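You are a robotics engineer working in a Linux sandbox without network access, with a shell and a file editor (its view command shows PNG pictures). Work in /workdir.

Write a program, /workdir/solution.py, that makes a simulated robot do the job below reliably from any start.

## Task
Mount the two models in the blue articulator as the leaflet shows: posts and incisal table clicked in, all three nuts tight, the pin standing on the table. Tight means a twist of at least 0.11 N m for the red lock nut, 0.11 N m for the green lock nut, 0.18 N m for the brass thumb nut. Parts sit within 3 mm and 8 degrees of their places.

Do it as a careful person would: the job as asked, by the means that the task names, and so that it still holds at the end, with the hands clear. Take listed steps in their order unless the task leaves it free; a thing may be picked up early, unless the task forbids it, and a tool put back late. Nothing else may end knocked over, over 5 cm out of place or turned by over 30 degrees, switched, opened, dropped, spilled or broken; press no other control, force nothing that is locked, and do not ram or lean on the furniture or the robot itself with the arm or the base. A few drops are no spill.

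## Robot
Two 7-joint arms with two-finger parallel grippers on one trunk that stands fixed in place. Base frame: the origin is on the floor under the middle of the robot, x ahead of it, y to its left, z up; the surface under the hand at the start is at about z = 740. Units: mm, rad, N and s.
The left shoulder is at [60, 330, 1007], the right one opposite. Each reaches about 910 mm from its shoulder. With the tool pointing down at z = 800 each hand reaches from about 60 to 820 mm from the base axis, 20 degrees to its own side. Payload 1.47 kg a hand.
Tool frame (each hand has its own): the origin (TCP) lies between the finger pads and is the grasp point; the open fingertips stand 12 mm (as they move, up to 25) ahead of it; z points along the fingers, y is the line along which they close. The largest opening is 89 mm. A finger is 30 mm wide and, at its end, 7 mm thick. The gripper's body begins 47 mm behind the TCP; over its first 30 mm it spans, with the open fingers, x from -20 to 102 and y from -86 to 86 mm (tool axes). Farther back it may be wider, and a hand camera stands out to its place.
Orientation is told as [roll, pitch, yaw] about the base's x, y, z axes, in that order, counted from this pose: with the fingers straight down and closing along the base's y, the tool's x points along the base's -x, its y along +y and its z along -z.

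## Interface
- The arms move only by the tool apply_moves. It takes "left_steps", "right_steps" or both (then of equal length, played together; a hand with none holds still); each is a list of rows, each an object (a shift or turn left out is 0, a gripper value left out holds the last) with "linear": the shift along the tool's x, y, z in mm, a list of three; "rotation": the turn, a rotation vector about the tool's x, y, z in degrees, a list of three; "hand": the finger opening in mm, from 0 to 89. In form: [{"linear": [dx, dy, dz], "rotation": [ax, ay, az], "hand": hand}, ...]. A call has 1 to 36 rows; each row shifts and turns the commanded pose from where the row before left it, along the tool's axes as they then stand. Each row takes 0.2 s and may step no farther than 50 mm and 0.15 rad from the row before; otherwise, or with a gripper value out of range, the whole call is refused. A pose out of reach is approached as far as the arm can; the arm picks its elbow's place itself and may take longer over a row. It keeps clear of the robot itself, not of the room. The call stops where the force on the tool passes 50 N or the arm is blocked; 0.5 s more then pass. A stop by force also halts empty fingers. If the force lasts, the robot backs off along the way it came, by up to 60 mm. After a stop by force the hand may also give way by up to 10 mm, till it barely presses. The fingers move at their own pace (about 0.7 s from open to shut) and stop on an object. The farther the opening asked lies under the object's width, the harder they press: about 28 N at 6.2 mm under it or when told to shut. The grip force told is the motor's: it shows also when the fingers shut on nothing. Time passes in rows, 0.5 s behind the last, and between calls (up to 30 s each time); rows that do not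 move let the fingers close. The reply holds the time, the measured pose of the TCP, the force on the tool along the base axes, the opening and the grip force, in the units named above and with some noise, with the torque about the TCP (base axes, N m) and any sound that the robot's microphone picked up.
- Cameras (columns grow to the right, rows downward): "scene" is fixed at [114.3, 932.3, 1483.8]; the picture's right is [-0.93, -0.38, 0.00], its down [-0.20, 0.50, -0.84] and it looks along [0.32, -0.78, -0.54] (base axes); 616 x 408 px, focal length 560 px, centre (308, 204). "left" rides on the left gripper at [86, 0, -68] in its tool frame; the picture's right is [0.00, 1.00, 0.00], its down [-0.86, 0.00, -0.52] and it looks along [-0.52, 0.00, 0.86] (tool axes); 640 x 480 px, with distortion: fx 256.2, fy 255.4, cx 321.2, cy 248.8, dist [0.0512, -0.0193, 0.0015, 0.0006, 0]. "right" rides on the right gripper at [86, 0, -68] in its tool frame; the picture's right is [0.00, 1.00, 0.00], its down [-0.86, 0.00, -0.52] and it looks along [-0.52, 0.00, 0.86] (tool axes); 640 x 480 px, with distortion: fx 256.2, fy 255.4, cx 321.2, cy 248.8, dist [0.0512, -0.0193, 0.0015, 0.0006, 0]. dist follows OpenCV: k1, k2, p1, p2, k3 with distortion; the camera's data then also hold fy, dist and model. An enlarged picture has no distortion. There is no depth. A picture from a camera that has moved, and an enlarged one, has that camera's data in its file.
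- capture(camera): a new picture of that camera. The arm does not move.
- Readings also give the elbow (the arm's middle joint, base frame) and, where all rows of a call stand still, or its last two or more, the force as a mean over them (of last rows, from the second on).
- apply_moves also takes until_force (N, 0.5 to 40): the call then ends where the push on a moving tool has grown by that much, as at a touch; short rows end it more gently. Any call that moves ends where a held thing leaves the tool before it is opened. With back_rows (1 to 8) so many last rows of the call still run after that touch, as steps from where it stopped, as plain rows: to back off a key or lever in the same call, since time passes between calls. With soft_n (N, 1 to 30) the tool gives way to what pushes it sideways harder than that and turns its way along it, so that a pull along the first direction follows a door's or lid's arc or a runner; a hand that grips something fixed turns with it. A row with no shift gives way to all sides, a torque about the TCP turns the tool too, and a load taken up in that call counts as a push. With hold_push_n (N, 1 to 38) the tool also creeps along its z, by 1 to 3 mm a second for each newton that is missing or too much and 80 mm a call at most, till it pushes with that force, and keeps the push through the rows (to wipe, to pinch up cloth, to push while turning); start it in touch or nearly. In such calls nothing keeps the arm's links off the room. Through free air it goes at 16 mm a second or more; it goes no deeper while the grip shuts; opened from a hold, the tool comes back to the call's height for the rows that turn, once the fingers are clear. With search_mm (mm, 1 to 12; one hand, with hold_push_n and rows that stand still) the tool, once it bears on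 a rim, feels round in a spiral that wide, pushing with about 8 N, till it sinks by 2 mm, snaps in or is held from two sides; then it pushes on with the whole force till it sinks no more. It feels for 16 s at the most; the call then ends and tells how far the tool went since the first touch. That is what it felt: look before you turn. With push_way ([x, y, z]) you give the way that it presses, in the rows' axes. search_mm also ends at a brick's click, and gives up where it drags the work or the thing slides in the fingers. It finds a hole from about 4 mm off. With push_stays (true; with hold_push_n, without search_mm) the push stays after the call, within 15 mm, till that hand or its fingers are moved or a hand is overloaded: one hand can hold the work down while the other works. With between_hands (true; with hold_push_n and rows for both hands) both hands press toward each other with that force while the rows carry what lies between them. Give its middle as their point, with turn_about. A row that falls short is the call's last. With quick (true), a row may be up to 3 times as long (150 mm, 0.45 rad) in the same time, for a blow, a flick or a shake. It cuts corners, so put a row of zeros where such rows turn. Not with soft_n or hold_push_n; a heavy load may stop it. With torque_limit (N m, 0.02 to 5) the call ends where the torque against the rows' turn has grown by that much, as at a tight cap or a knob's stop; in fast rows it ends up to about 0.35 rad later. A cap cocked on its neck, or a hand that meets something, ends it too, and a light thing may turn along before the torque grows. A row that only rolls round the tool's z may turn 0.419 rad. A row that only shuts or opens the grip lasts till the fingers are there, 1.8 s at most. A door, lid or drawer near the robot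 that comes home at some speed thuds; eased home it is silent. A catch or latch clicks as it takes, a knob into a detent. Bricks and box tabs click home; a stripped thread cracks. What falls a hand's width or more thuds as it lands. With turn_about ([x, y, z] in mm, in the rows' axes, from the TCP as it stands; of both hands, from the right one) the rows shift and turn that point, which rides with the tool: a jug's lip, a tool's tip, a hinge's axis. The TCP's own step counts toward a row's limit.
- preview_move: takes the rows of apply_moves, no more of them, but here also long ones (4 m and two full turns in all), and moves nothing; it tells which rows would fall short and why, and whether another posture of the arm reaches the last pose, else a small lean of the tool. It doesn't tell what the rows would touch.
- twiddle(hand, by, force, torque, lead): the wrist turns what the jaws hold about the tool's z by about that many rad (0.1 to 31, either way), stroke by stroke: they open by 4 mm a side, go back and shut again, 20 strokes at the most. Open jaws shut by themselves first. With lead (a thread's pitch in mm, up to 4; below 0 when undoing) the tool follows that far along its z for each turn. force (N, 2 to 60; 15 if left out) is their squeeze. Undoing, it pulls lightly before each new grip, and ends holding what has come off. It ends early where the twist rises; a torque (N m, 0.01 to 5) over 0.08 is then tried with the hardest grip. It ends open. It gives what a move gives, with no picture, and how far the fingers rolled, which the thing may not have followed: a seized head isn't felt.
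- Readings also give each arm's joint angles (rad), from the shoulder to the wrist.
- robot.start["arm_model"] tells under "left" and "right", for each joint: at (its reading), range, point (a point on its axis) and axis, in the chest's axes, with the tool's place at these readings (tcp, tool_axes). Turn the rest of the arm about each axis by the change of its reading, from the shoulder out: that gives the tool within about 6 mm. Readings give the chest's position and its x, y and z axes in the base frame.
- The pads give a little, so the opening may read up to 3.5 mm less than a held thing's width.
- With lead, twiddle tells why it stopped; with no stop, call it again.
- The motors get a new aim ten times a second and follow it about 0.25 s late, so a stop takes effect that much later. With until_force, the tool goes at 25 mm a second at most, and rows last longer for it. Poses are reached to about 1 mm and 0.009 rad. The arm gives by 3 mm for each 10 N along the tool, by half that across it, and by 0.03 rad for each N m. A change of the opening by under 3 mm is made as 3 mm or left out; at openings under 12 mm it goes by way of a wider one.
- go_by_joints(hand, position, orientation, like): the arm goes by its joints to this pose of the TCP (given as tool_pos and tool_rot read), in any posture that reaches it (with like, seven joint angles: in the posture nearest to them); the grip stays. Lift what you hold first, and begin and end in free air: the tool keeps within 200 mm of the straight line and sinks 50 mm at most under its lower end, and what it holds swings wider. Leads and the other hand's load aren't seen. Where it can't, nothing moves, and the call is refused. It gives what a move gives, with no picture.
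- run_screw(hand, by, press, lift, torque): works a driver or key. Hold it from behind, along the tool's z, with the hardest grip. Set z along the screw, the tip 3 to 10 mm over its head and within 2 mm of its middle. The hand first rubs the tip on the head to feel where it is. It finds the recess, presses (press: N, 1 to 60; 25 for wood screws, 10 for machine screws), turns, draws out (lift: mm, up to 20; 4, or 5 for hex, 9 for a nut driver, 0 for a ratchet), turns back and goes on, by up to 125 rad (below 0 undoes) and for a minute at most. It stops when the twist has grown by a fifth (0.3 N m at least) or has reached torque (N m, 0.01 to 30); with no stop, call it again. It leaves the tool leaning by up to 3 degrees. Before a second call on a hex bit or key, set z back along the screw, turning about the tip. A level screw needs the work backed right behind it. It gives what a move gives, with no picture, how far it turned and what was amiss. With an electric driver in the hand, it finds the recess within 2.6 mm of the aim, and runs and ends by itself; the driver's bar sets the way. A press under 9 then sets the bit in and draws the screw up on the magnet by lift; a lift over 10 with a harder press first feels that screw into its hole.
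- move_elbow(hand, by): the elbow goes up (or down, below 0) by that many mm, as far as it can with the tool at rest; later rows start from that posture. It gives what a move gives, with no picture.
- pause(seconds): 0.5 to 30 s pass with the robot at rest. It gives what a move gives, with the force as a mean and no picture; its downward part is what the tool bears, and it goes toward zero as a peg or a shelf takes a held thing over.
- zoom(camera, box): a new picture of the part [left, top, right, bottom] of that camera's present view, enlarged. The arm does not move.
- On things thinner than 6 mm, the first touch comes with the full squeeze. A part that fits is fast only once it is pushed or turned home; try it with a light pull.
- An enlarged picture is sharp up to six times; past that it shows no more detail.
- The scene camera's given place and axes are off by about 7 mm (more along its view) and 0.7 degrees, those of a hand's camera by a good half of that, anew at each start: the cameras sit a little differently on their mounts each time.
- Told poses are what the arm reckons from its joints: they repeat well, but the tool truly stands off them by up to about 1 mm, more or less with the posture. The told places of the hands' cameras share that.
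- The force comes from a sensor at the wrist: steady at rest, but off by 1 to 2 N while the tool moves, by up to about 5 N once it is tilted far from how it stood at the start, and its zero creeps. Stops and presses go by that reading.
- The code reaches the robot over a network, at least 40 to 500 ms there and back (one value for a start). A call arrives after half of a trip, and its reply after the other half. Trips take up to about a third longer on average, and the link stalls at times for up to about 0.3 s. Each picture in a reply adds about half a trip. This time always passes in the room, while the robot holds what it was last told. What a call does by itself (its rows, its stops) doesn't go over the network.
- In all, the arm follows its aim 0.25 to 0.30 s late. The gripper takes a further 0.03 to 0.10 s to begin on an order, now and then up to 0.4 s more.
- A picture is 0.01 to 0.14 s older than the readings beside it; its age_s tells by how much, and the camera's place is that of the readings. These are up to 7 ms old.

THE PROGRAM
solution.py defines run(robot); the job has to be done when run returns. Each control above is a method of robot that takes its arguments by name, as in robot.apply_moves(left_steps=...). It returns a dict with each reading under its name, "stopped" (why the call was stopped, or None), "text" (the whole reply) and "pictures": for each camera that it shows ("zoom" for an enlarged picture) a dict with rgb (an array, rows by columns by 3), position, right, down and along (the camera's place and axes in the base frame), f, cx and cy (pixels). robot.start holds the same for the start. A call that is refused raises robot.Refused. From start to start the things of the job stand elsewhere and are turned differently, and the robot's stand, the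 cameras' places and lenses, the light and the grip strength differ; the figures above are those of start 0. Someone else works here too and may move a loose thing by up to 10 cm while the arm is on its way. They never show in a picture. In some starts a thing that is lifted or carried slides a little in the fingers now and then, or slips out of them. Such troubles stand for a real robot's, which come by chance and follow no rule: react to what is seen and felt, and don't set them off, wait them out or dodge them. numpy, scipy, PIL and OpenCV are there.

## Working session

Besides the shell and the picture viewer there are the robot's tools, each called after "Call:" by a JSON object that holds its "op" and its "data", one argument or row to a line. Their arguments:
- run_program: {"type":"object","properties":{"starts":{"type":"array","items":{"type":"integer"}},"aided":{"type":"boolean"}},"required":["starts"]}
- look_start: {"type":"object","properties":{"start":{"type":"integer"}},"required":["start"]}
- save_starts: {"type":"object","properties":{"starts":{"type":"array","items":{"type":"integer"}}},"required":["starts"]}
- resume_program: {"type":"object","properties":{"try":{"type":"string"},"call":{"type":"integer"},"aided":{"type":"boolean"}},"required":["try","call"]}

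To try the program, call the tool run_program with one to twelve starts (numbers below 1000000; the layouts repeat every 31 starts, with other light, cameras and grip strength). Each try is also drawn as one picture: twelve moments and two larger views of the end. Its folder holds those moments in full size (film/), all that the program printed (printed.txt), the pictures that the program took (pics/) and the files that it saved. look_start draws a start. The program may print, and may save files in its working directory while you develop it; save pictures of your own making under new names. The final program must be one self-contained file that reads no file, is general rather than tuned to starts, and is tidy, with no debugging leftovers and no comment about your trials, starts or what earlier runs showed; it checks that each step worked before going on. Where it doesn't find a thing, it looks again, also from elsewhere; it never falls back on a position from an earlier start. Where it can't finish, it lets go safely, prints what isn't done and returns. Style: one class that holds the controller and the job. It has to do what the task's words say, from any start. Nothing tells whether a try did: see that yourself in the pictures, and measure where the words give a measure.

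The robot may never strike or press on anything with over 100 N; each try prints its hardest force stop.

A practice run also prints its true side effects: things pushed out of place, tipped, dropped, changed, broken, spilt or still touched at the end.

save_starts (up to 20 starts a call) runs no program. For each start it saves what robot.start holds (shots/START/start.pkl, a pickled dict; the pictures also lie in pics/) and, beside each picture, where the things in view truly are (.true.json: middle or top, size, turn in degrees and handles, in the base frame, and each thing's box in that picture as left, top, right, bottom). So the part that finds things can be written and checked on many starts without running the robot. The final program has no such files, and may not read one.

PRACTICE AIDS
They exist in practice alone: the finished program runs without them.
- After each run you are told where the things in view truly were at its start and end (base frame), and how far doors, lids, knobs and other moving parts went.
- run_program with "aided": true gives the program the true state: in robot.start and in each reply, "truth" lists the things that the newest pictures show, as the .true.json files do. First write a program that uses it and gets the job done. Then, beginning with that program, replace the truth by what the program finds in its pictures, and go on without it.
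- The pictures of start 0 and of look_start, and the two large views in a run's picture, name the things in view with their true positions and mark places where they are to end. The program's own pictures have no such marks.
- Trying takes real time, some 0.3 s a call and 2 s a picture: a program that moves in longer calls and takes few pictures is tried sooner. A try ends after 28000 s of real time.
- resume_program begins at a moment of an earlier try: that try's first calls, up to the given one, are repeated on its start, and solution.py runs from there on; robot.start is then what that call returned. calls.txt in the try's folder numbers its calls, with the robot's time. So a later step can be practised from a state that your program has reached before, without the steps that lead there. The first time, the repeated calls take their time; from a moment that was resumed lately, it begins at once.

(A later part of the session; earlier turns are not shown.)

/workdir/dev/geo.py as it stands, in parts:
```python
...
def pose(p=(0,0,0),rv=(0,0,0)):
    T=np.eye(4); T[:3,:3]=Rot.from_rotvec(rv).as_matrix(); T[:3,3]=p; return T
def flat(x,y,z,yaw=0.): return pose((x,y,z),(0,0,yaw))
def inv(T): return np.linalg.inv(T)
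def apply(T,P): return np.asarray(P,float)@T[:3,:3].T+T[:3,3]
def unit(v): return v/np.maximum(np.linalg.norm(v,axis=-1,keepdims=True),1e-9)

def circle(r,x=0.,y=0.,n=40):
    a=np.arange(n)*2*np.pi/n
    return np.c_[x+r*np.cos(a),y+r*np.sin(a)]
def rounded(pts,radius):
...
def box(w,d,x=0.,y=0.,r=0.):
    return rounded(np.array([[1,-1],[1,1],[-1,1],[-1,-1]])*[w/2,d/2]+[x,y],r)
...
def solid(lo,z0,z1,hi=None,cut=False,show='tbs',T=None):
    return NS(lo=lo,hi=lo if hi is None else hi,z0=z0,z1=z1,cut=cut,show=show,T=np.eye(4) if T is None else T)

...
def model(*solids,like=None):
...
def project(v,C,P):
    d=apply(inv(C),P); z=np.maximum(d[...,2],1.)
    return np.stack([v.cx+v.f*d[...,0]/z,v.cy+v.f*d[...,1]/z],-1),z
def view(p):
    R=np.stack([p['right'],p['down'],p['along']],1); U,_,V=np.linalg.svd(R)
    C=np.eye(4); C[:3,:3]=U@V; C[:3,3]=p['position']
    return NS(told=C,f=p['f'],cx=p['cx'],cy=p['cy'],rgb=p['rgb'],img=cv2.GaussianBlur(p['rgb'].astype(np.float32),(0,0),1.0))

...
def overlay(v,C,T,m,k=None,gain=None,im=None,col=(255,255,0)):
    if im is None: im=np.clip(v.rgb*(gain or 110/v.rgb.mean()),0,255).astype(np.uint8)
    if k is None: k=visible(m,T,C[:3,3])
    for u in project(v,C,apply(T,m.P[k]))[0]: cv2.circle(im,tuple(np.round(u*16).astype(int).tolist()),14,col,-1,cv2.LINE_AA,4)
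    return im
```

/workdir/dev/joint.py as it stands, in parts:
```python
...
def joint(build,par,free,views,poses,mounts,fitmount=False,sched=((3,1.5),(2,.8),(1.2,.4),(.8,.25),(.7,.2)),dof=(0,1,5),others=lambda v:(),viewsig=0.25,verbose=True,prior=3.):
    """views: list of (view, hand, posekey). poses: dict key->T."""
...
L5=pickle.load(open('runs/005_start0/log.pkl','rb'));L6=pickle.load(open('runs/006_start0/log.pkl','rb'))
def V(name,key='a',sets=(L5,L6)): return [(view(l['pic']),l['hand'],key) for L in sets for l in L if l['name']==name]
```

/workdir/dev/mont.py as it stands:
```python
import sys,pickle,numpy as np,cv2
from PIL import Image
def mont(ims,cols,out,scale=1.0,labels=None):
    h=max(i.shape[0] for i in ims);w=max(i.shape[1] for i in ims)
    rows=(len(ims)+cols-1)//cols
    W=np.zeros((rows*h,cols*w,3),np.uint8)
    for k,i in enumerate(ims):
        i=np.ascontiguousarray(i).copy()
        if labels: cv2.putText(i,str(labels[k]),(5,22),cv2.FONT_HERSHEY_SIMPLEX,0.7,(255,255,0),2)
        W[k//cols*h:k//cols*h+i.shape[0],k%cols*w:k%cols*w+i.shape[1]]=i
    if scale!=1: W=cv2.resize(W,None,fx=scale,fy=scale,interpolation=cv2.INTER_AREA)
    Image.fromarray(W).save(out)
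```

View /tmp/m0.png

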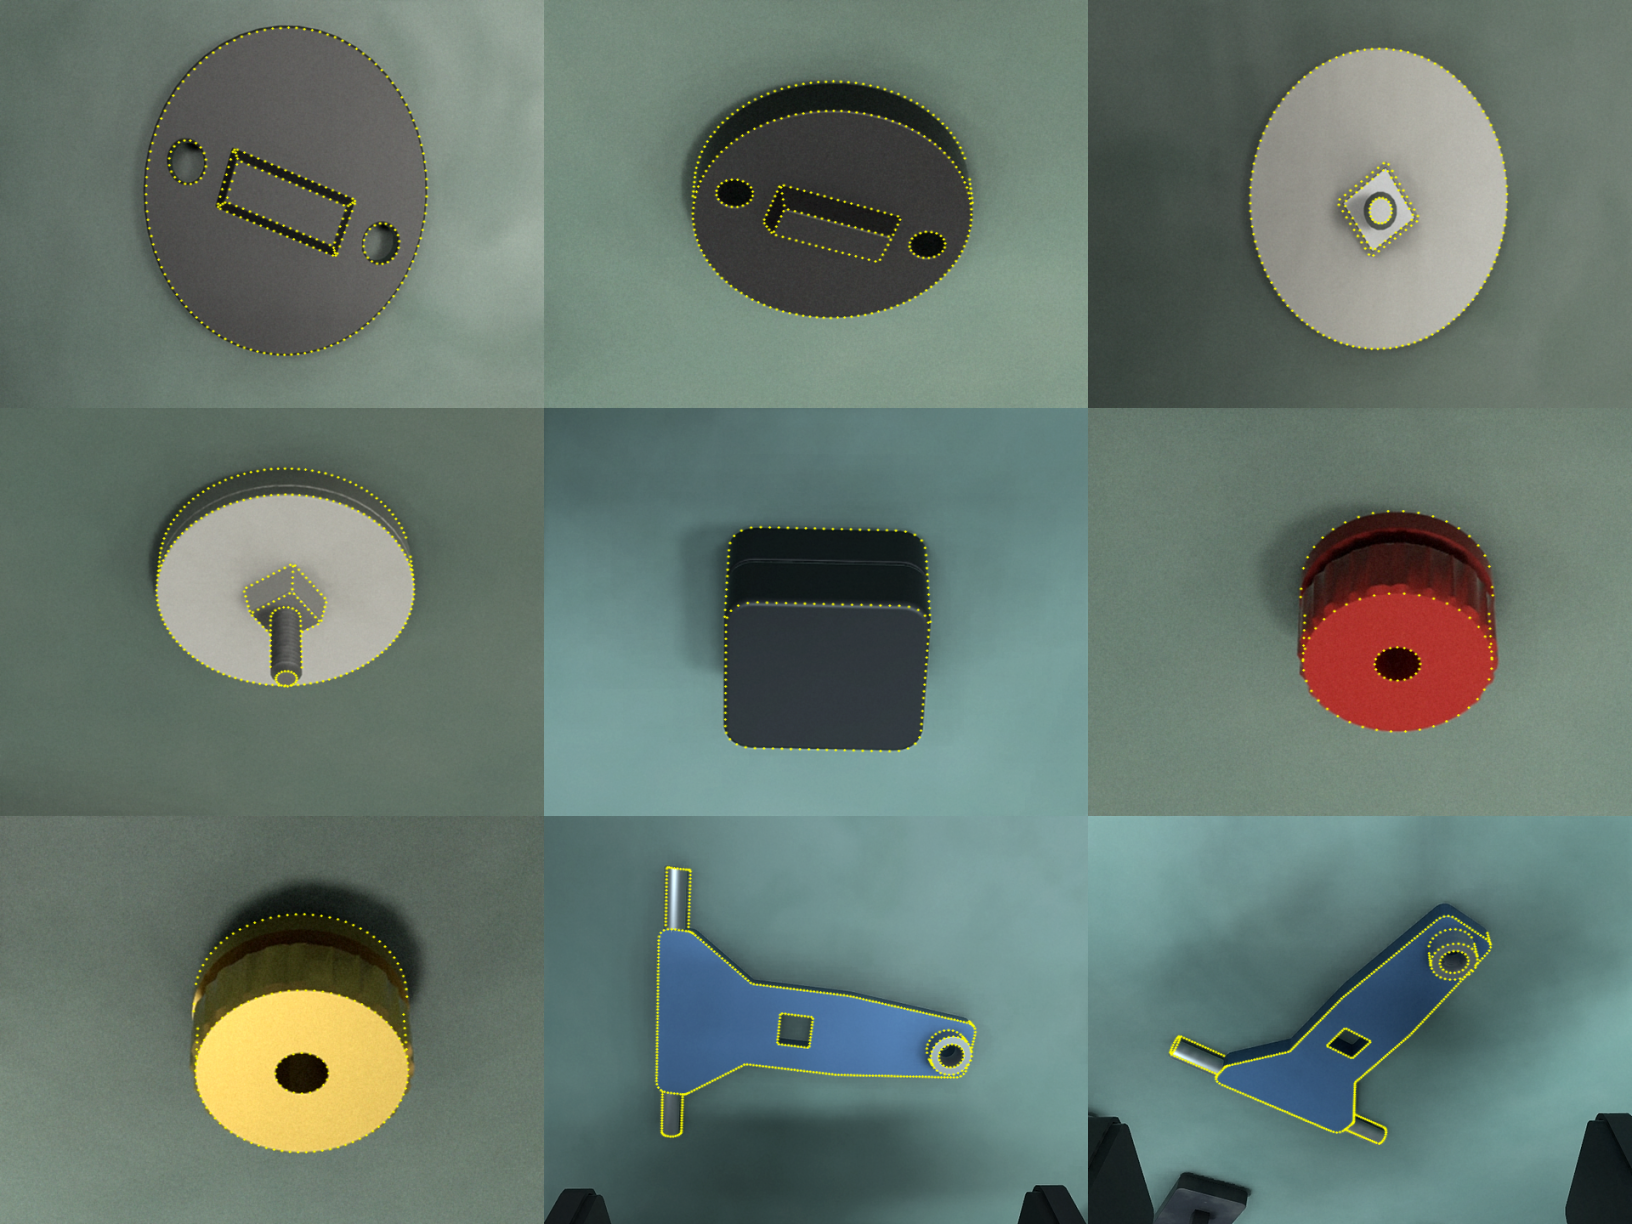

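```bash
cd /workdir; export OMP_NUM_THREADS=1; cat > dev/rect.py <<'EOF'
from joint import *
M0=pickle.load(open('dev/mount0.pkl','rb'))
def rect(v,C,T,half,ppm,grid=10,gain=None):
    n=int(2*half*ppm); g=(np.arange(n)+.5)/ppm-half
    X,Y=np.meshgrid(g,-g)
    uv=project(v,C,apply(T,np.stack([X,Y,0*X],-1)))[0].astype(np.float32)
    im=cv2.remap(v.rgb,uv[...,0],uv[...,1],cv2.INTER_CUBIC)
    im=np.clip(im*(gain or 110/v.rgb.mean()),0,255).astype(np.uint8)
    o=im.copy()
    for k in range(-int(half//grid),int(half//grid)+1):
        q=int((k*grid+half)*ppm); col=(255,255,0) if k==0 else (255,255,255)
        cv2.line(o,(q,0),(q,n),col,1); cv2.line(o,(0,q),(n,q),col,1)
    return cv2.addWeighted(im,.7,o,.3,0)
def R(l,T,half,ppm,**k):
    v=view(l['pic']); return rect(v,v.told@M0[l['hand']],T,half,ppm,**k)
if __name__=='__main__':
    r=np.radians
    side=pose(rv=(0,0,np.pi/2))@pose(rv=(np.pi/2,0,0))
    ims=[R(L5[3],flat(397,199,760,r(79)),40,8),R(L6[21],flat(722,-86,764,r(-23)),40,8),R(L5[31],flat(401,-307,748,r(52)),40,8),
      R(L6[7],flat(707,115,820,r(-105))@flat(7,0,0)@side,40,8),R(L6[9],flat(707,115,820,r(-105))@flat(0,-7,0)@pose(rv=(np.pi/2,0,0)),40,8),R(L6[6],flat(707,115,764,r(-105)),80,4)]
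    mont(ims,3,'/tmp/m0.png')
EOF
python3 dev/rect.py
```

```text
(no output)
```

View /tmp/m0.png

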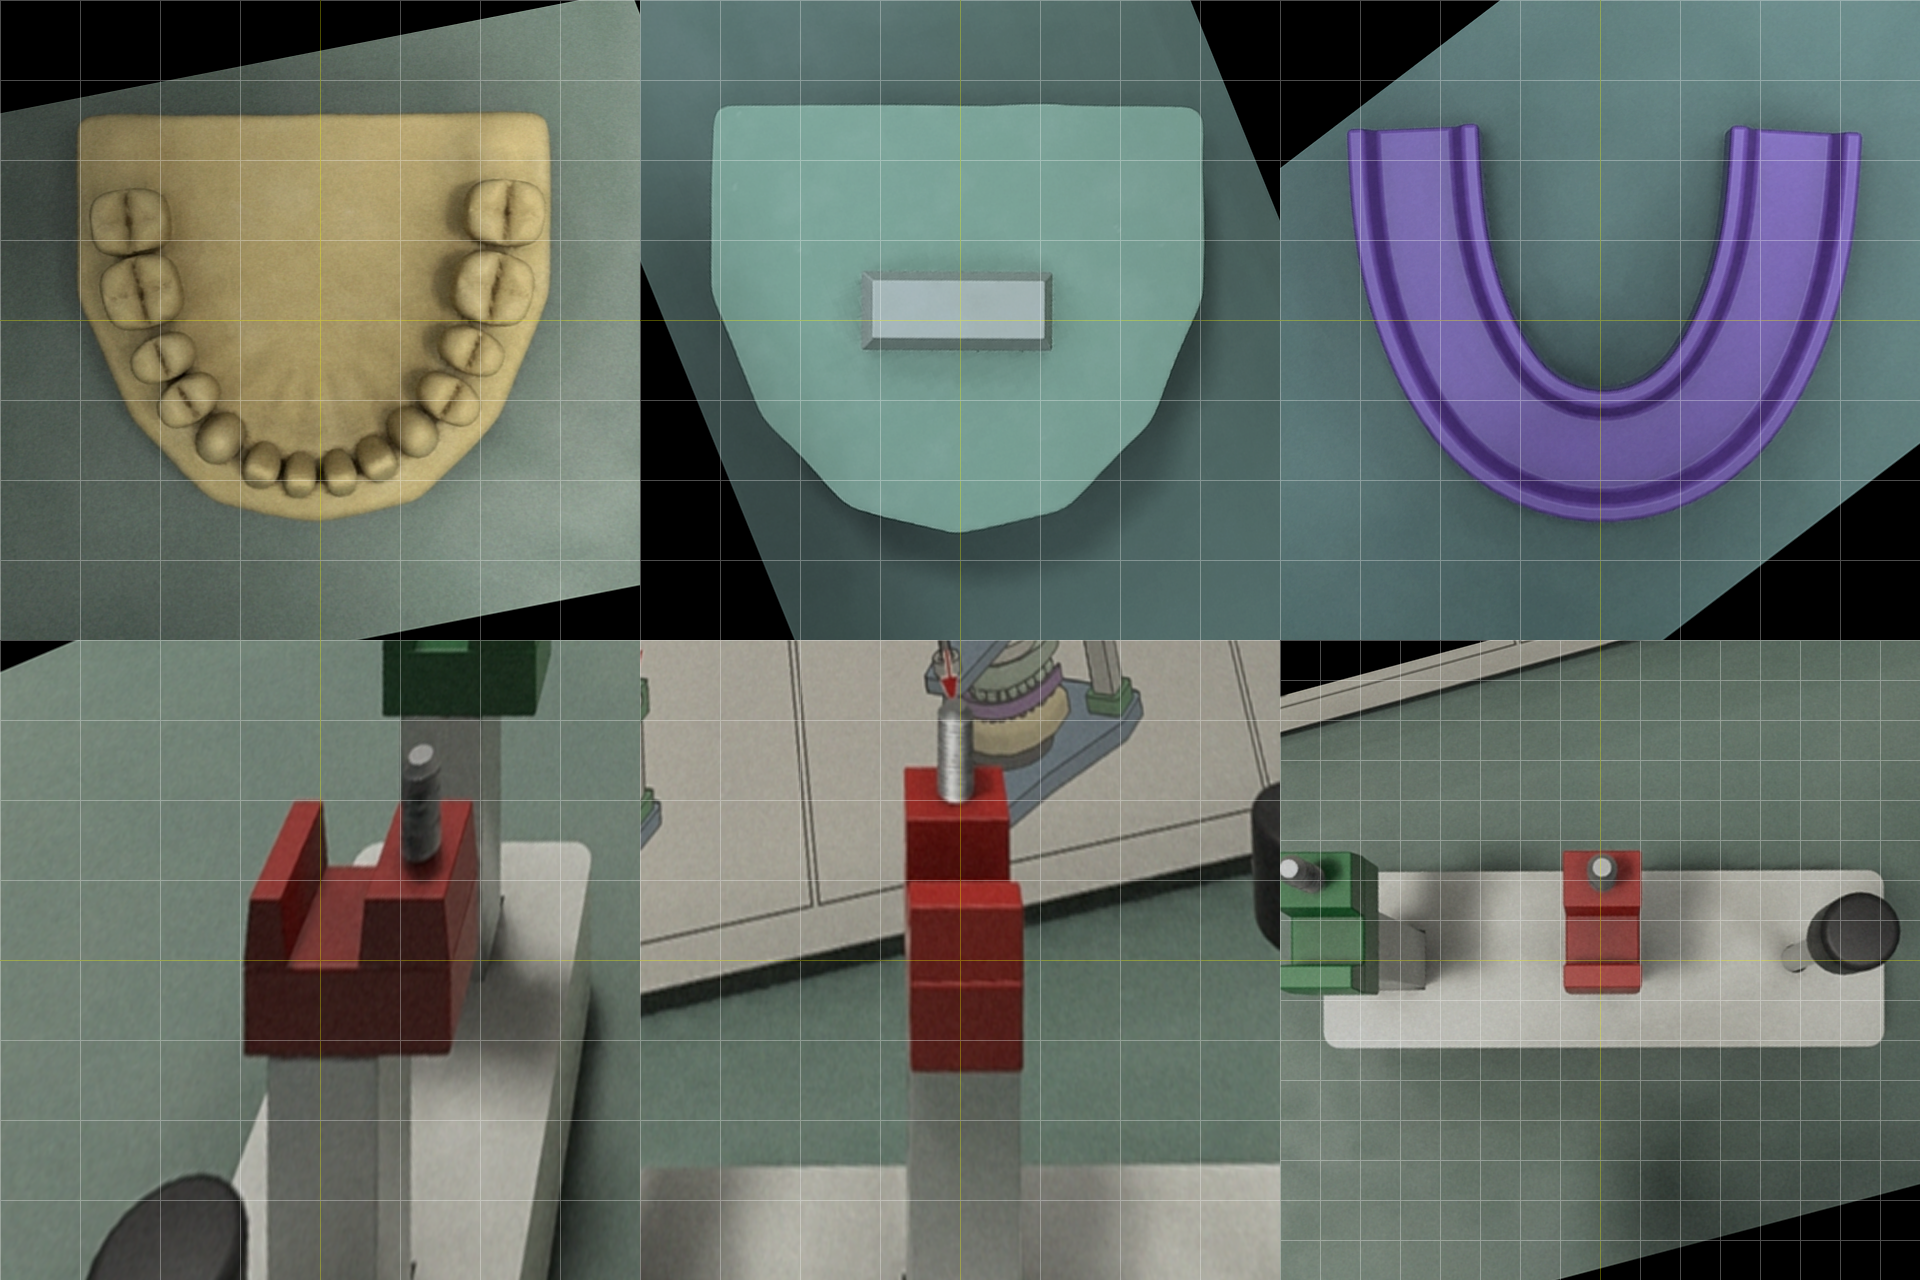

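```bash
cd /workdir; export OMP_NUM_THREADS=1; cat > dev/m_parts2.py <<'EOF'
from joint import *
M=pickle.load(open('dev/mount0.pkl','rb')); IM=[]
def go(name,build,par,fixed,c,yaw,show,dof=(0,1,5),sched=((2,1),(1.5,.6),(1.2,.4),(.8,.25),(.7,.2)),z=740):
    print(name); vs=V(name); T=flat(c[0],c[1],z,np.radians(yaw))
    _,P,_,ims=joint(build,par,[],vs,{'a':T},M,sched=((3,1.5),(2,1)),dof=dof,verbose=False)
    par,P,_,ims=joint(build,par,[k for k in par if k not in fixed],vs,P,M,sched=sched,dof=dof)
    IM.extend(ims[i] for i in show); return par,P
def cast(p,s=0):
    h=[(p.x2-s*.6,p.y2+s*.8),(p.x1-s*.9,p.y1+s*.5),(p.x0-s,p.y0),(p.x0-s,p.yb-s)]
    return rounded([(0,p.y3+s)]+h+[(-x,y) for x,y in h[::-1]],[6,6,6,6,2,2,6,6,6])
cp=dict(x0=30.7,y0=2,x1=25,y1=-12.5,x2=14,y2=-24.3,y3=-27.6,yb=26)
par,P=go('green upper model',lambda p:[solid(cast(p),p.z0,p.z),solid(box(p.w,p.d),p.z,p.kz,box(p.w2,p.d2))],dict(cp,z0=12,z=24,w=24,d=10,w2=21,d2=7,kz=28),[],(722.3,-85.2),-23,(1,3))
cp={k:par[k] for k in cp}
TE=[(2.5,-20,2.3,2.9,5),(7.1,-18.7,2.5,2.8,25),(12,-15.2,3,3.3,45),(16.1,-10.8,3.2,3.7,55),(19.2,-5.2,3.1,3.9,68),(22,3,4.8,5,78),(23.4,11.7,4.2,4.9,85)]
def lower(p):
    S=[solid(cast(p),0,p.z,show='bs'),solid(cast(p),p.z,p.z2,cast(p,p.s),show='t')]
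    for i,(x,y,a,b,an) in enumerate(TE):
      for s in (-1,1):
        q=getattr(p,'k')
        S.append(solid(box(2*a*q,2*b*q,r=min(a,b)*.85*q),p.z2,p.zt,show='t',T=flat(s*getattr(p,f'tx{i}'),getattr(p,f'ty{i}'),0,s*np.radians(an))))
    return S
tp={}
for i,t in enumerate(TE): tp[f'tx{i}']=t[0]; tp[f'ty{i}']=t[1]
go('yellow lower model',lower,dict(cp,z=11,z2=13,s=.7,zt=21,k=1,**tp),list(cp),(396,199.2),79,(0,1,3))
def arch(p,o):
    t=np.linspace(-p.t,p.t,41); c=np.c_[p.a*np.sin(t),p.y0+p.b*(1-np.cos(t))]; n=unit(np.c_[p.b*np.sin(t),-p.a*np.cos(t)])
    return c+o*n
band=lambda p,a,b:np.r_[arch(p,a),arch(p,b)[::-1]]
go('purple bite record',lambda p:[solid(band(p,p.o,-p.i),0,p.z),solid(band(p,p.o1,-p.i1),p.zf,p.z,band(p,p.o2,-p.i2),cut=True,show='tb')],
  dict(a=24,b=43,t=1.5,y0=-18,o=8,i=8,o1=4.7,i1=4.7,o2=6.3,i2=6.3,z=8,zf=4.5),['y0'],(400.2,-306.4),52,(0,1))
def rack(p):
    S=[solid(box(p.rw,p.rd,r=p.rr),0,p.rz,show='ts')]
    for x in (0,-p.dx):
      S+=[solid(box(p.w,p.w,x),p.rz,p.z0,show='s'),solid(box(p.hw,p.yb-p.yf,x,(p.yb+p.yf)/2),p.z0,p.z1,show='bs'),
        solid(box(p.hw,p.s0-p.yf,x,(p.s0+p.yf)/2),p.z1,p.z2,box(p.hw2,p.s1-p.yf2,x,(p.s1+p.yf2)/2),show='tsb'),
        solid(box(p.hw,p.yb-p.s2,x,(p.s2+p.yb)/2),p.z1,p.z2,box(p.hw2,p.yb2-p.s3,x,(p.s3+p.yb2)/2),show='tsb'),
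        solid(circle(p.sr,x,p.sy,16),p.z2,p.z3,show='s'),solid(circle(p.sr,x,p.sy,16),p.z3,p.z4,circle(p.sr2,x,p.sy,16),show='t')]
    return S
par,P=go('red post',rack,dict(rw=140,rd=44,rr=4,rz=24,dx=52,w=14,hw=14,hw2=13,yb=16.3,yb2=16,yf=-9.5,yf2=-9.2,z0=68,z1=79,z2=87.5,s0=-4.2,s1=-5.4,s2=4.2,s3=5.4,sr=2.4,sy=10.5,z3=98.5,z4=100,sr2=1.4),[],(707,115),-105,(2,))
vs=V('red post')
pin=lambda p:[solid(circle(p.r,n=20),19,p.z0,show='s'),solid(circle(p.R,n=28),p.z0,p.z1,show='bs'),solid(circle(p.R,n=28),p.z1,86,circle(p.R2,n=28),show='t')]
pp=dict(r=3,R=7,R2=6,z0=72,z1=85)
_,Q,_,ims=joint(pin,pp,[],vs,{'a':P['a']@flat(48,0,6)},M,sched=((4,2),(3,1.5),(2,1)),dof=(0,1,3,4))
_,Q,_,ims=joint(pin,pp,list(pp),vs,Q,M,sched=((2,1),(1,.4),(.7,.2)),dof=(0,1,3,4)); print(inv(P['a'])@Q['a'][:,3]); IM.append(ims[2])
mont(IM,3,'/tmp/m0.png',0.85)
EOF
python3 dev/m_parts2.py | grep -v shifts
```

```text
green upper model
fit 0.602 rms 0.083 {'x0': 30.8, 'y0': 2.27, 'x1': 24.47, 'y1': -13.33, 'x2': 13.66, 'y2': -24.7, 'y3': -27.99, 'yb': 25.72, 'z0': 12.47, 'z': 23.2, 'w': 23.9, 'd': 9.75, 'w2': 21.03, 'd2': 7.06, 'kz': 27.71}
  a [722.16 -84.74 740.  ] [  0.     0.   -23.07]
yellow lower model
fit 0.385 rms 0.117 {'z': 11.0, 'z2': 11.14, 's': 0.09, 'zt': 21.68, 'k': 0.91, 'tx0': 2.6, 'ty0': -20.52, 'tx1': 7.36, 'ty1': -18.93, 'tx2': 12.08, 'ty2': -15.29, 'tx3': 16.41, 'ty3': -11.09, 'tx4': 19.34, 'ty4': -5.4, 'tx5': 21.92, 'ty5': 2.65, 'tx6': 23.39, 'ty6': 11.76}
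  a [395.81 198.92 740.  ] [ 0.    0.   79.59]
purple bite record
fit 0.428 rms 0.105 {'a': 23.51, 'b': 37.14, 't': 1.66, 'o': 8.17, 'i': 7.86, 'o1': 4.6, 'i1': 4.29, 'o2': 6.39, 'i2': 6.11, 'z': 8.29, 'zf': 6.2}
  a [ 400.62 -306.14  740.  ] [ 0.    0.   51.64]
red post
fit 0.68 rms 0.066 {'rw': 140.04, 'rd': 44.02, 'rr': 4.01, 'rz': 24.18, 'dx': 51.96, 'w': 13.69, 'hw': 13.75, 'hw2': 13.9, 'yb': 15.96, 'yb2': 15.2, 'yf': -9.75, 'yf2': -9.09, 'z0': 68.25, 'z1': 78.55, 'z2': 87.85, 's0': -4.58, 's1': -5.1, 's2': 4.54, 's3': 5.25, 'sr': 2.49, 'sy': 10.19, 'z3': 98.5, 'z4': 100.08, 'sr2': 1.44}
  a [706.96 114.41 740.  ] [   0.      0.   -104.75]
fit 0.86 rms 0.17 {}
  a [694.92  67.75 746.  ] [  -0.25   -2.03 -104.74]
fit 0.749 rms 0.054 {'r': 2.97, 'R': 6.89, 'R2': 6.6, 'z0': 72.44, 'z1': 85.0}
  a [694.75  67.77 746.  ] [  -0.22   -2.   -104.74]
[48.20986677  0.0608859   6.00198092  1.        ]
```

View /tmp/m0.png

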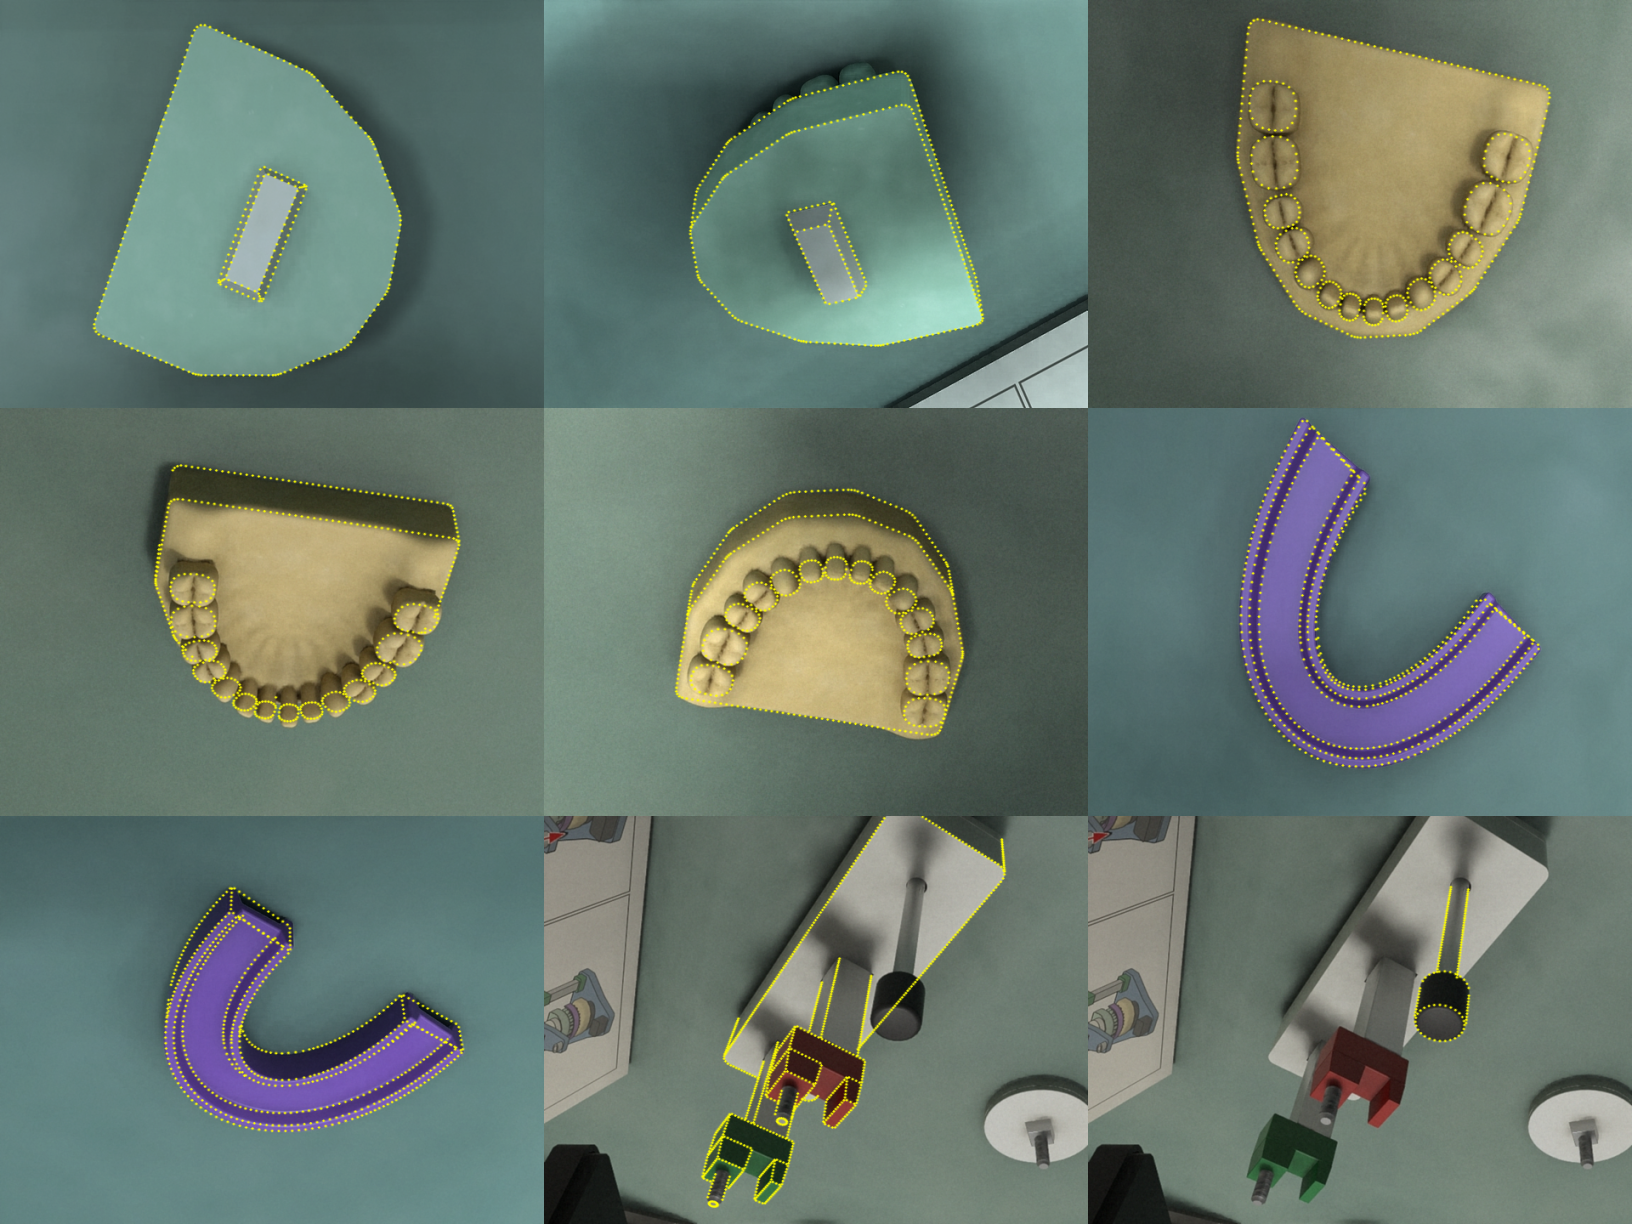

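```bash
cd /workdir; export OMP_NUM_THREADS=1; cat > dev/m_parts3.py <<'EOF'
from joint import *
from scipy.interpolate import CubicSpline
M=pickle.load(open('dev/mount0.pkl','rb')); IM=[]
def arch(p,o):
    h=np.array([(p.x1,-18.6),(p.x2,p.y2),(p.x3,-2),(p.x4,10),(p.x5,p.y5)]); c=np.r_[h[::-1]*[-1,1],[(0,-20.6)],h]
    s=np.r_[0,np.cumsum(np.linalg.norm(np.diff(c,axis=0),axis=1))]; f=CubicSpline(s,c); t=np.linspace(0,s[-1],45)
    return f(t)+o*unit(f(t,1))[:,::-1]*[1,-1]
band=lambda p,a,b:np.r_[arch(p,a),arch(p,b)[::-1]]
b=lambda p:[solid(band(p,p.o,-p.o),0,p.z),solid(band(p,p.o1,-p.o1),p.zf,p.z,band(p,p.o2,-p.o2),cut=True,show='tb')]
par=dict(x1=7.5,x2=15,y2=-12,x3=20.2,x4=23,x5=23.6,y5=20.5,o=8,o1=4.5,o2=6.2,z=8.2,zf=5.5)
vs=V('purple bite record'); T=flat(400.62,-306.14,740,np.radians(51.64))@flat(0,2.6,0)
par,P,_,ims=joint(b,par,list(par),vs,{'a':T},M,sched=((1.5,.6),(1.2,.4),(.8,.25),(.7,.2),(.7,.2))); IM+=[ims[0],ims[1]]
off=[]
for l in L6:
    A=np.eye(4); A[:3,3],A[:3,:3]=l['pose']; d=inv(A)@view(l['pic']).told
    off.append(np.r_[d[:3,3],d[:3,2],d[:3,0]])
off=np.array(off); print(off.mean(0).round(4),off.std(0).round(4))
a=np.arcsin(.5163); NOM=np.eye(4); NOM[:3,:3]=np.array([[0,1,0],[-np.cos(a),0,-np.sin(a)],[-np.sin(a),0,np.cos(a)]]).T; NOM[:3,3]=off.mean(0)[:3]
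def fing(w):
    tip=12+np.sqrt(55**2-(w/2-9)**2)-42.04; S=[]
    for s in (-1,1):
        for t,z0,z1,x in ((7,tip-18,tip,15),(13,tip-42,tip-18,16),(35,tip-70,tip-42,16)):
            S.append(solid(box(2*x,t,0,s*(w/2+t/2)),z0,z1,show='tus'))
    return model(*S)
for i in (11,12,14,29):
    l=L6[i]; v=view(l['pic']); m=fing(l['width']); C=NOM@M[l['hand']]
    im=np.clip(255*(v.rgb/160)**.5,0,255).astype(np.uint8)
    IM.append(overlay(v,C,np.eye(4),m,k=np.arange(len(m.P)),im=im))
mont(IM,3,'/tmp/m0.png',1)
EOF
python3 dev/m_parts3.py | grep -v shifts
```

```text
fit 0.59 rms 0.078 {'x1': 8.42, 'x2': 15.45, 'y2': -12.27, 'x3': 20.64, 'x4': 23.2, 'x5': 23.99, 'y5': 20.15, 'o': 8.02, 'o1': 4.76, 'o2': 6.24, 'z': 8.24, 'zf': 5.67}
  a [ 398.38 -304.38  740.  ] [ 0.    0.   51.57]
[ 8.63944e+01 -4.98000e-02 -6.82527e+01 -5.17300e-01 -1.10000e-03
  8.55800e-01 -1.30000e-03  1.00000e+00  6.00000e-04] [5.082e-01 4.414e-01 2.480e-01 9.000e-04 1.300e-03 5.000e-04 7.000e-04
 0.000e+00 1.400e-03]
```

View /tmp/m0.png

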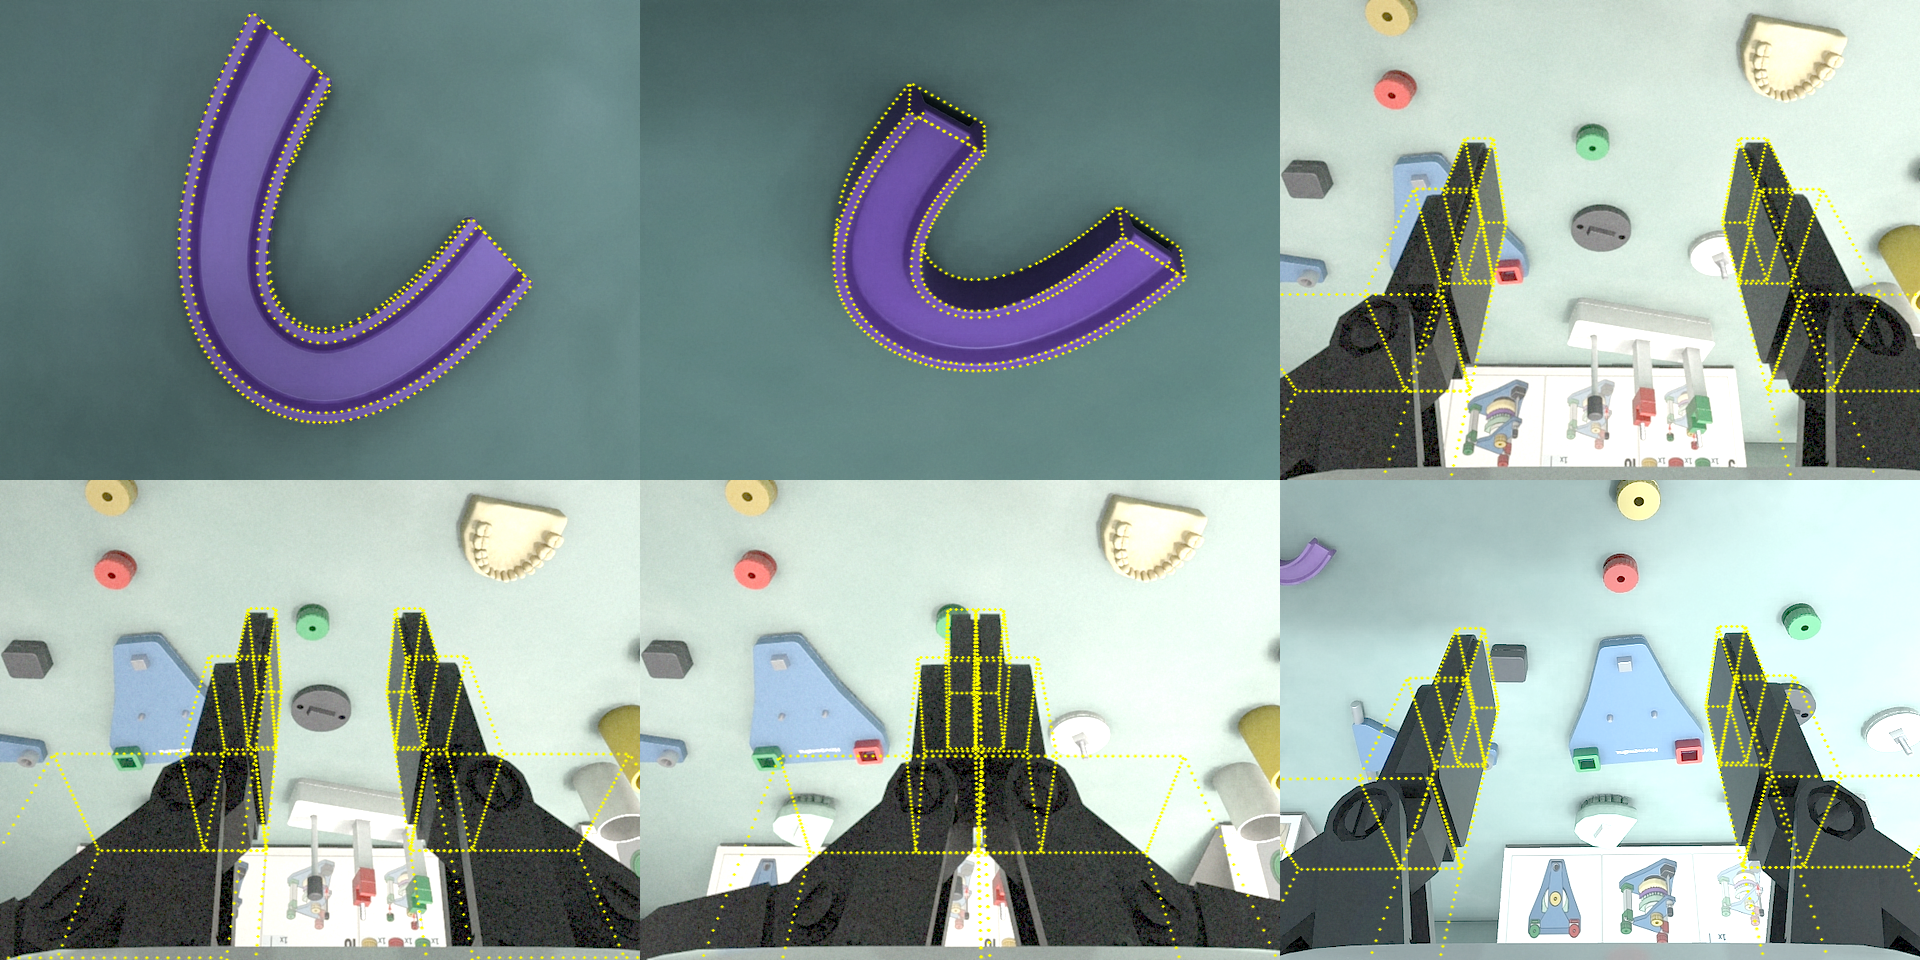

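```bash
cd /workdir; export OMP_NUM_THREADS=1; cat > /tmp/a.py <<'EOF'
import sys;sys.path.insert(0,'dev')
from joint import *
np.set_printoptions(suppress=True,linewidth=150)
a=np.arcsin(.5165); NOM=np.eye(4); NOM[:3,:3]=np.array([[0,1,0],[-np.cos(a),0,-np.sin(a)],[-np.sin(a),0,np.cos(a)]]).T; NOM[:3,3]=[86,0,-68]
for l in L6[:12]+L6[15:29]:
    A=np.eye(4); A[:3,3],A[:3,:3]=l['pose']; B=view(l['pic']).told@inv(NOM); d=inv(A)@B
    print(l['hand'][0],l.get('yaw'),'tool',d[:3,3].round(2),(1000*Rot.from_matrix(d[:3,:3]).as_rotvec()).round(1),'base',(B[:3,3]-A[:3,3]).round(2),(1000*Rot.from_matrix(B[:3,:3]@A[:3,:3].T).as_rotvec()).round(1))
for s in range(6):
    st=pickle.load(open(f'shots/{s}/start.pkl','rb'))
    for h in('left','right'):
        B=view(st['pictures'][h]).told@inv(NOM); print(s,h[0],(B[:3,3]-st[h+'_tool_pos']).round(2),st[h+'_tool_rot'],(1000*Rot.from_matrix(B[:3,:3]@np.diag([-1,1,-1])).as_rotvec()).round(1))
EOF
python3 /tmp/a.py
```

```text
l 0 tool [ 0.12 -0.77 -0.5 ] [0.4 0.4 1.7] base [ 0.02 -0.77  0.52] [-0.8  0.4 -1.6]
l 0 tool [-0.34 -0.58 -0.57] [ 1.2 -0.1  1.1] base [ 0.23 -0.58  0.62] [-1.  -0.1 -1.3]
l 60 tool [ 0.95 -1.03 -0.53] [1.6 0.5 2.4] base [ 0.41 -1.34  0.53] [-1.2 -1.1 -2.4]
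l 120 tool [ 1.31 -0.06 -0.33] [-1.3  0.3 -0.1] base [ 0.64 -0.99  0.66] [-0.9  1.  -0.2]
l 180 tool [ 1.25  0.71 -0.74] [-1.7 -1.2  0.3] base [ 1.25 -0.71  0.73] [-1.7  1.2 -0.3]
l 240 tool [-0.14  0.47 -0.55] [-0.3 -1.7  1.7] base [ 0.41 -0.23  0.57] [-1.8  0.2 -1.5]
l 180 tool [ 1.03  0.78 -0.47] [-1.7 -0.4  1.6] base [ 0.73 -0.78  0.86] [-0.9  0.4 -2.1]
l 90 tool [ 1.15 -0.5  -0.35] [-1.2  1.2  0.8] base [ 0.81 -1.    0.22] [-1.4  0.9 -0.7]
l 30 tool [ 0.12 -0.84 -0.57] [1.3 0.8 0.5] base [ 0.2  -0.86  0.52] [-1.4  0.1 -0.8]
l -20 tool [-0.41 -0.59 -0.44] [ 2.1 -0.4  0.9] base [ 0.06 -0.66  0.53] [-1.8  0.3 -1.4]
l None tool [-0.15 -1.05 -0.44] [ 2.6 -0.2  2.1] base [ 0.15 -1.05  0.44] [-2.5 -0.2 -2.1]
l None tool [ 0.08 -0.67 -0.48] [ 1.9 -1.4  2. ] base [-0.07 -0.67  0.48] [-1.9 -1.4 -2. ]
r 0 tool [-0.2  -0.12 -0.27] [ 0.5 -1.9  1.7] base [ 0.27 -0.12  0.21] [-0.9 -1.9 -1.5]
r 0 tool [ 0.02 -0.26 -0.17] [ 2.2 -0.5  0.2] base [-0.05 -0.26  0.16] [-2.2 -0.5 -0.5]
r -60 tool [ 0.53  0.33 -0.28] [ 0.3 -2.5 -0. ] base [0.01 0.63 0.28] [-2.3 -1.   0. ]
r -120 tool [ 1.09  0.68 -0.34] [-0.7 -2.6  0.4] base [1.06 0.49 0.62] [-2.5  0.8 -0.5]
r -180 tool [ 0.89 -0.11 -0.36] [-1.5 -0.6  1.5] base [0.89 0.12 0.35] [-1.6  0.5 -1.5]
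r -240 tool [ 0.54 -0.8   0.07] [-1.6  1.   1.6] base [ 0.95 -0.04 -0.21] [-1.9  1.2 -1.1]
r -180 tool [ 1.11 -0.   -0.06] [-2.8 -0.9  1.3] base [ 1.05 -0.    0.34] [-2.3  1.  -2. ]
r -90 tool [ 0.98  0.45 -0.12] [ 0.7 -2.3  1.8] base [0.76 0.75 0.19] [-1.7  1.6 -1.9]
r -40 tool [-0.03 -0.12 -0.04] [ 1.5 -2.5  1.5] base [-0.05 -0.11  0.04] [-2.7 -0.9 -1.5]
r 30 tool [-0.16 -0.21  0.1 ] [ 1.7 -0.   1.4] base [ 0.24 -0.1  -0.1 ] [-1.4 -0.8 -1.4]
r 0 tool [ 0.05 -0.08 -0.22] [ 2.4 -0.   1.4] base [-0.02 -0.08  0.23] [-2.6 -0.  -1. ]
r -60 tool [ 0.03  0.42 -0.28] [ 1.8 -1.6  0.1] base [0.32 0.28 0.27] [-2.3  0.7 -0.4]
r -120 tool [ 0.74  0.33 -0.33] [ 0.5 -1.   0.4] base [0.68 0.52 0.19] [-0.6  0.9 -0.5]
r None tool [ 0.09 -0.18 -0.13] [ 0.6 -1.7  1.7] base [-0.09 -0.18  0.13] [-0.6 -1.7 -1.7]
0 l [-0.01 -0.68  0.49] [0.0, 0.0, 0.0] [-0.9  0.1 -1.4]
0 r [ 0.27 -0.04 -0.04] [0.0, 0.0, 0.0] [-1.3  0.5 -0.6]
1 l [-2.02  0.26  1.1 ] [0.002, -0.002, 0.0] [ 3.  -1.2  0.7]
1 r [-1.1  -1.01  0.3 ] [0.0, 0.0, 0.0] [0.6 0.  0.5]
2 l [-1.28  0.41  0.77] [0.0, -0.002, 0.0] [-1.  -3.2  2.1]
2 r [-1.25 -0.55  0.58] [-0.002, 0.0, 0.0] [-3.2 -2.1  0.9]
3 l [-0.23  1.24  0.89] [-0.002, 0.0, 0.0] [-0.2 -1.1  0.6]
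3 r [-1.01  0.78  0.32] [-0.002, 0.0, 0.002] [-0.1 -1.4  1. ]
4 l [-0.85 -0.66  0.56] [0.0, 0.0, 0.004] [-1.1 -0.7  3.6]
4 r [-0.44 -0.75  0.08] [0.0, 0.0, 0.0] [-0.2 -0.9  0.8]
5 l [-0.04  0.54  0.88] [0.0, 0.0, 0.002] [-0.4 -0.9  1.9]
5 r [-0.76  0.67  0.26] [0.0, 0.0, 0.002] [ 0.2 -0.7  1.8]
```

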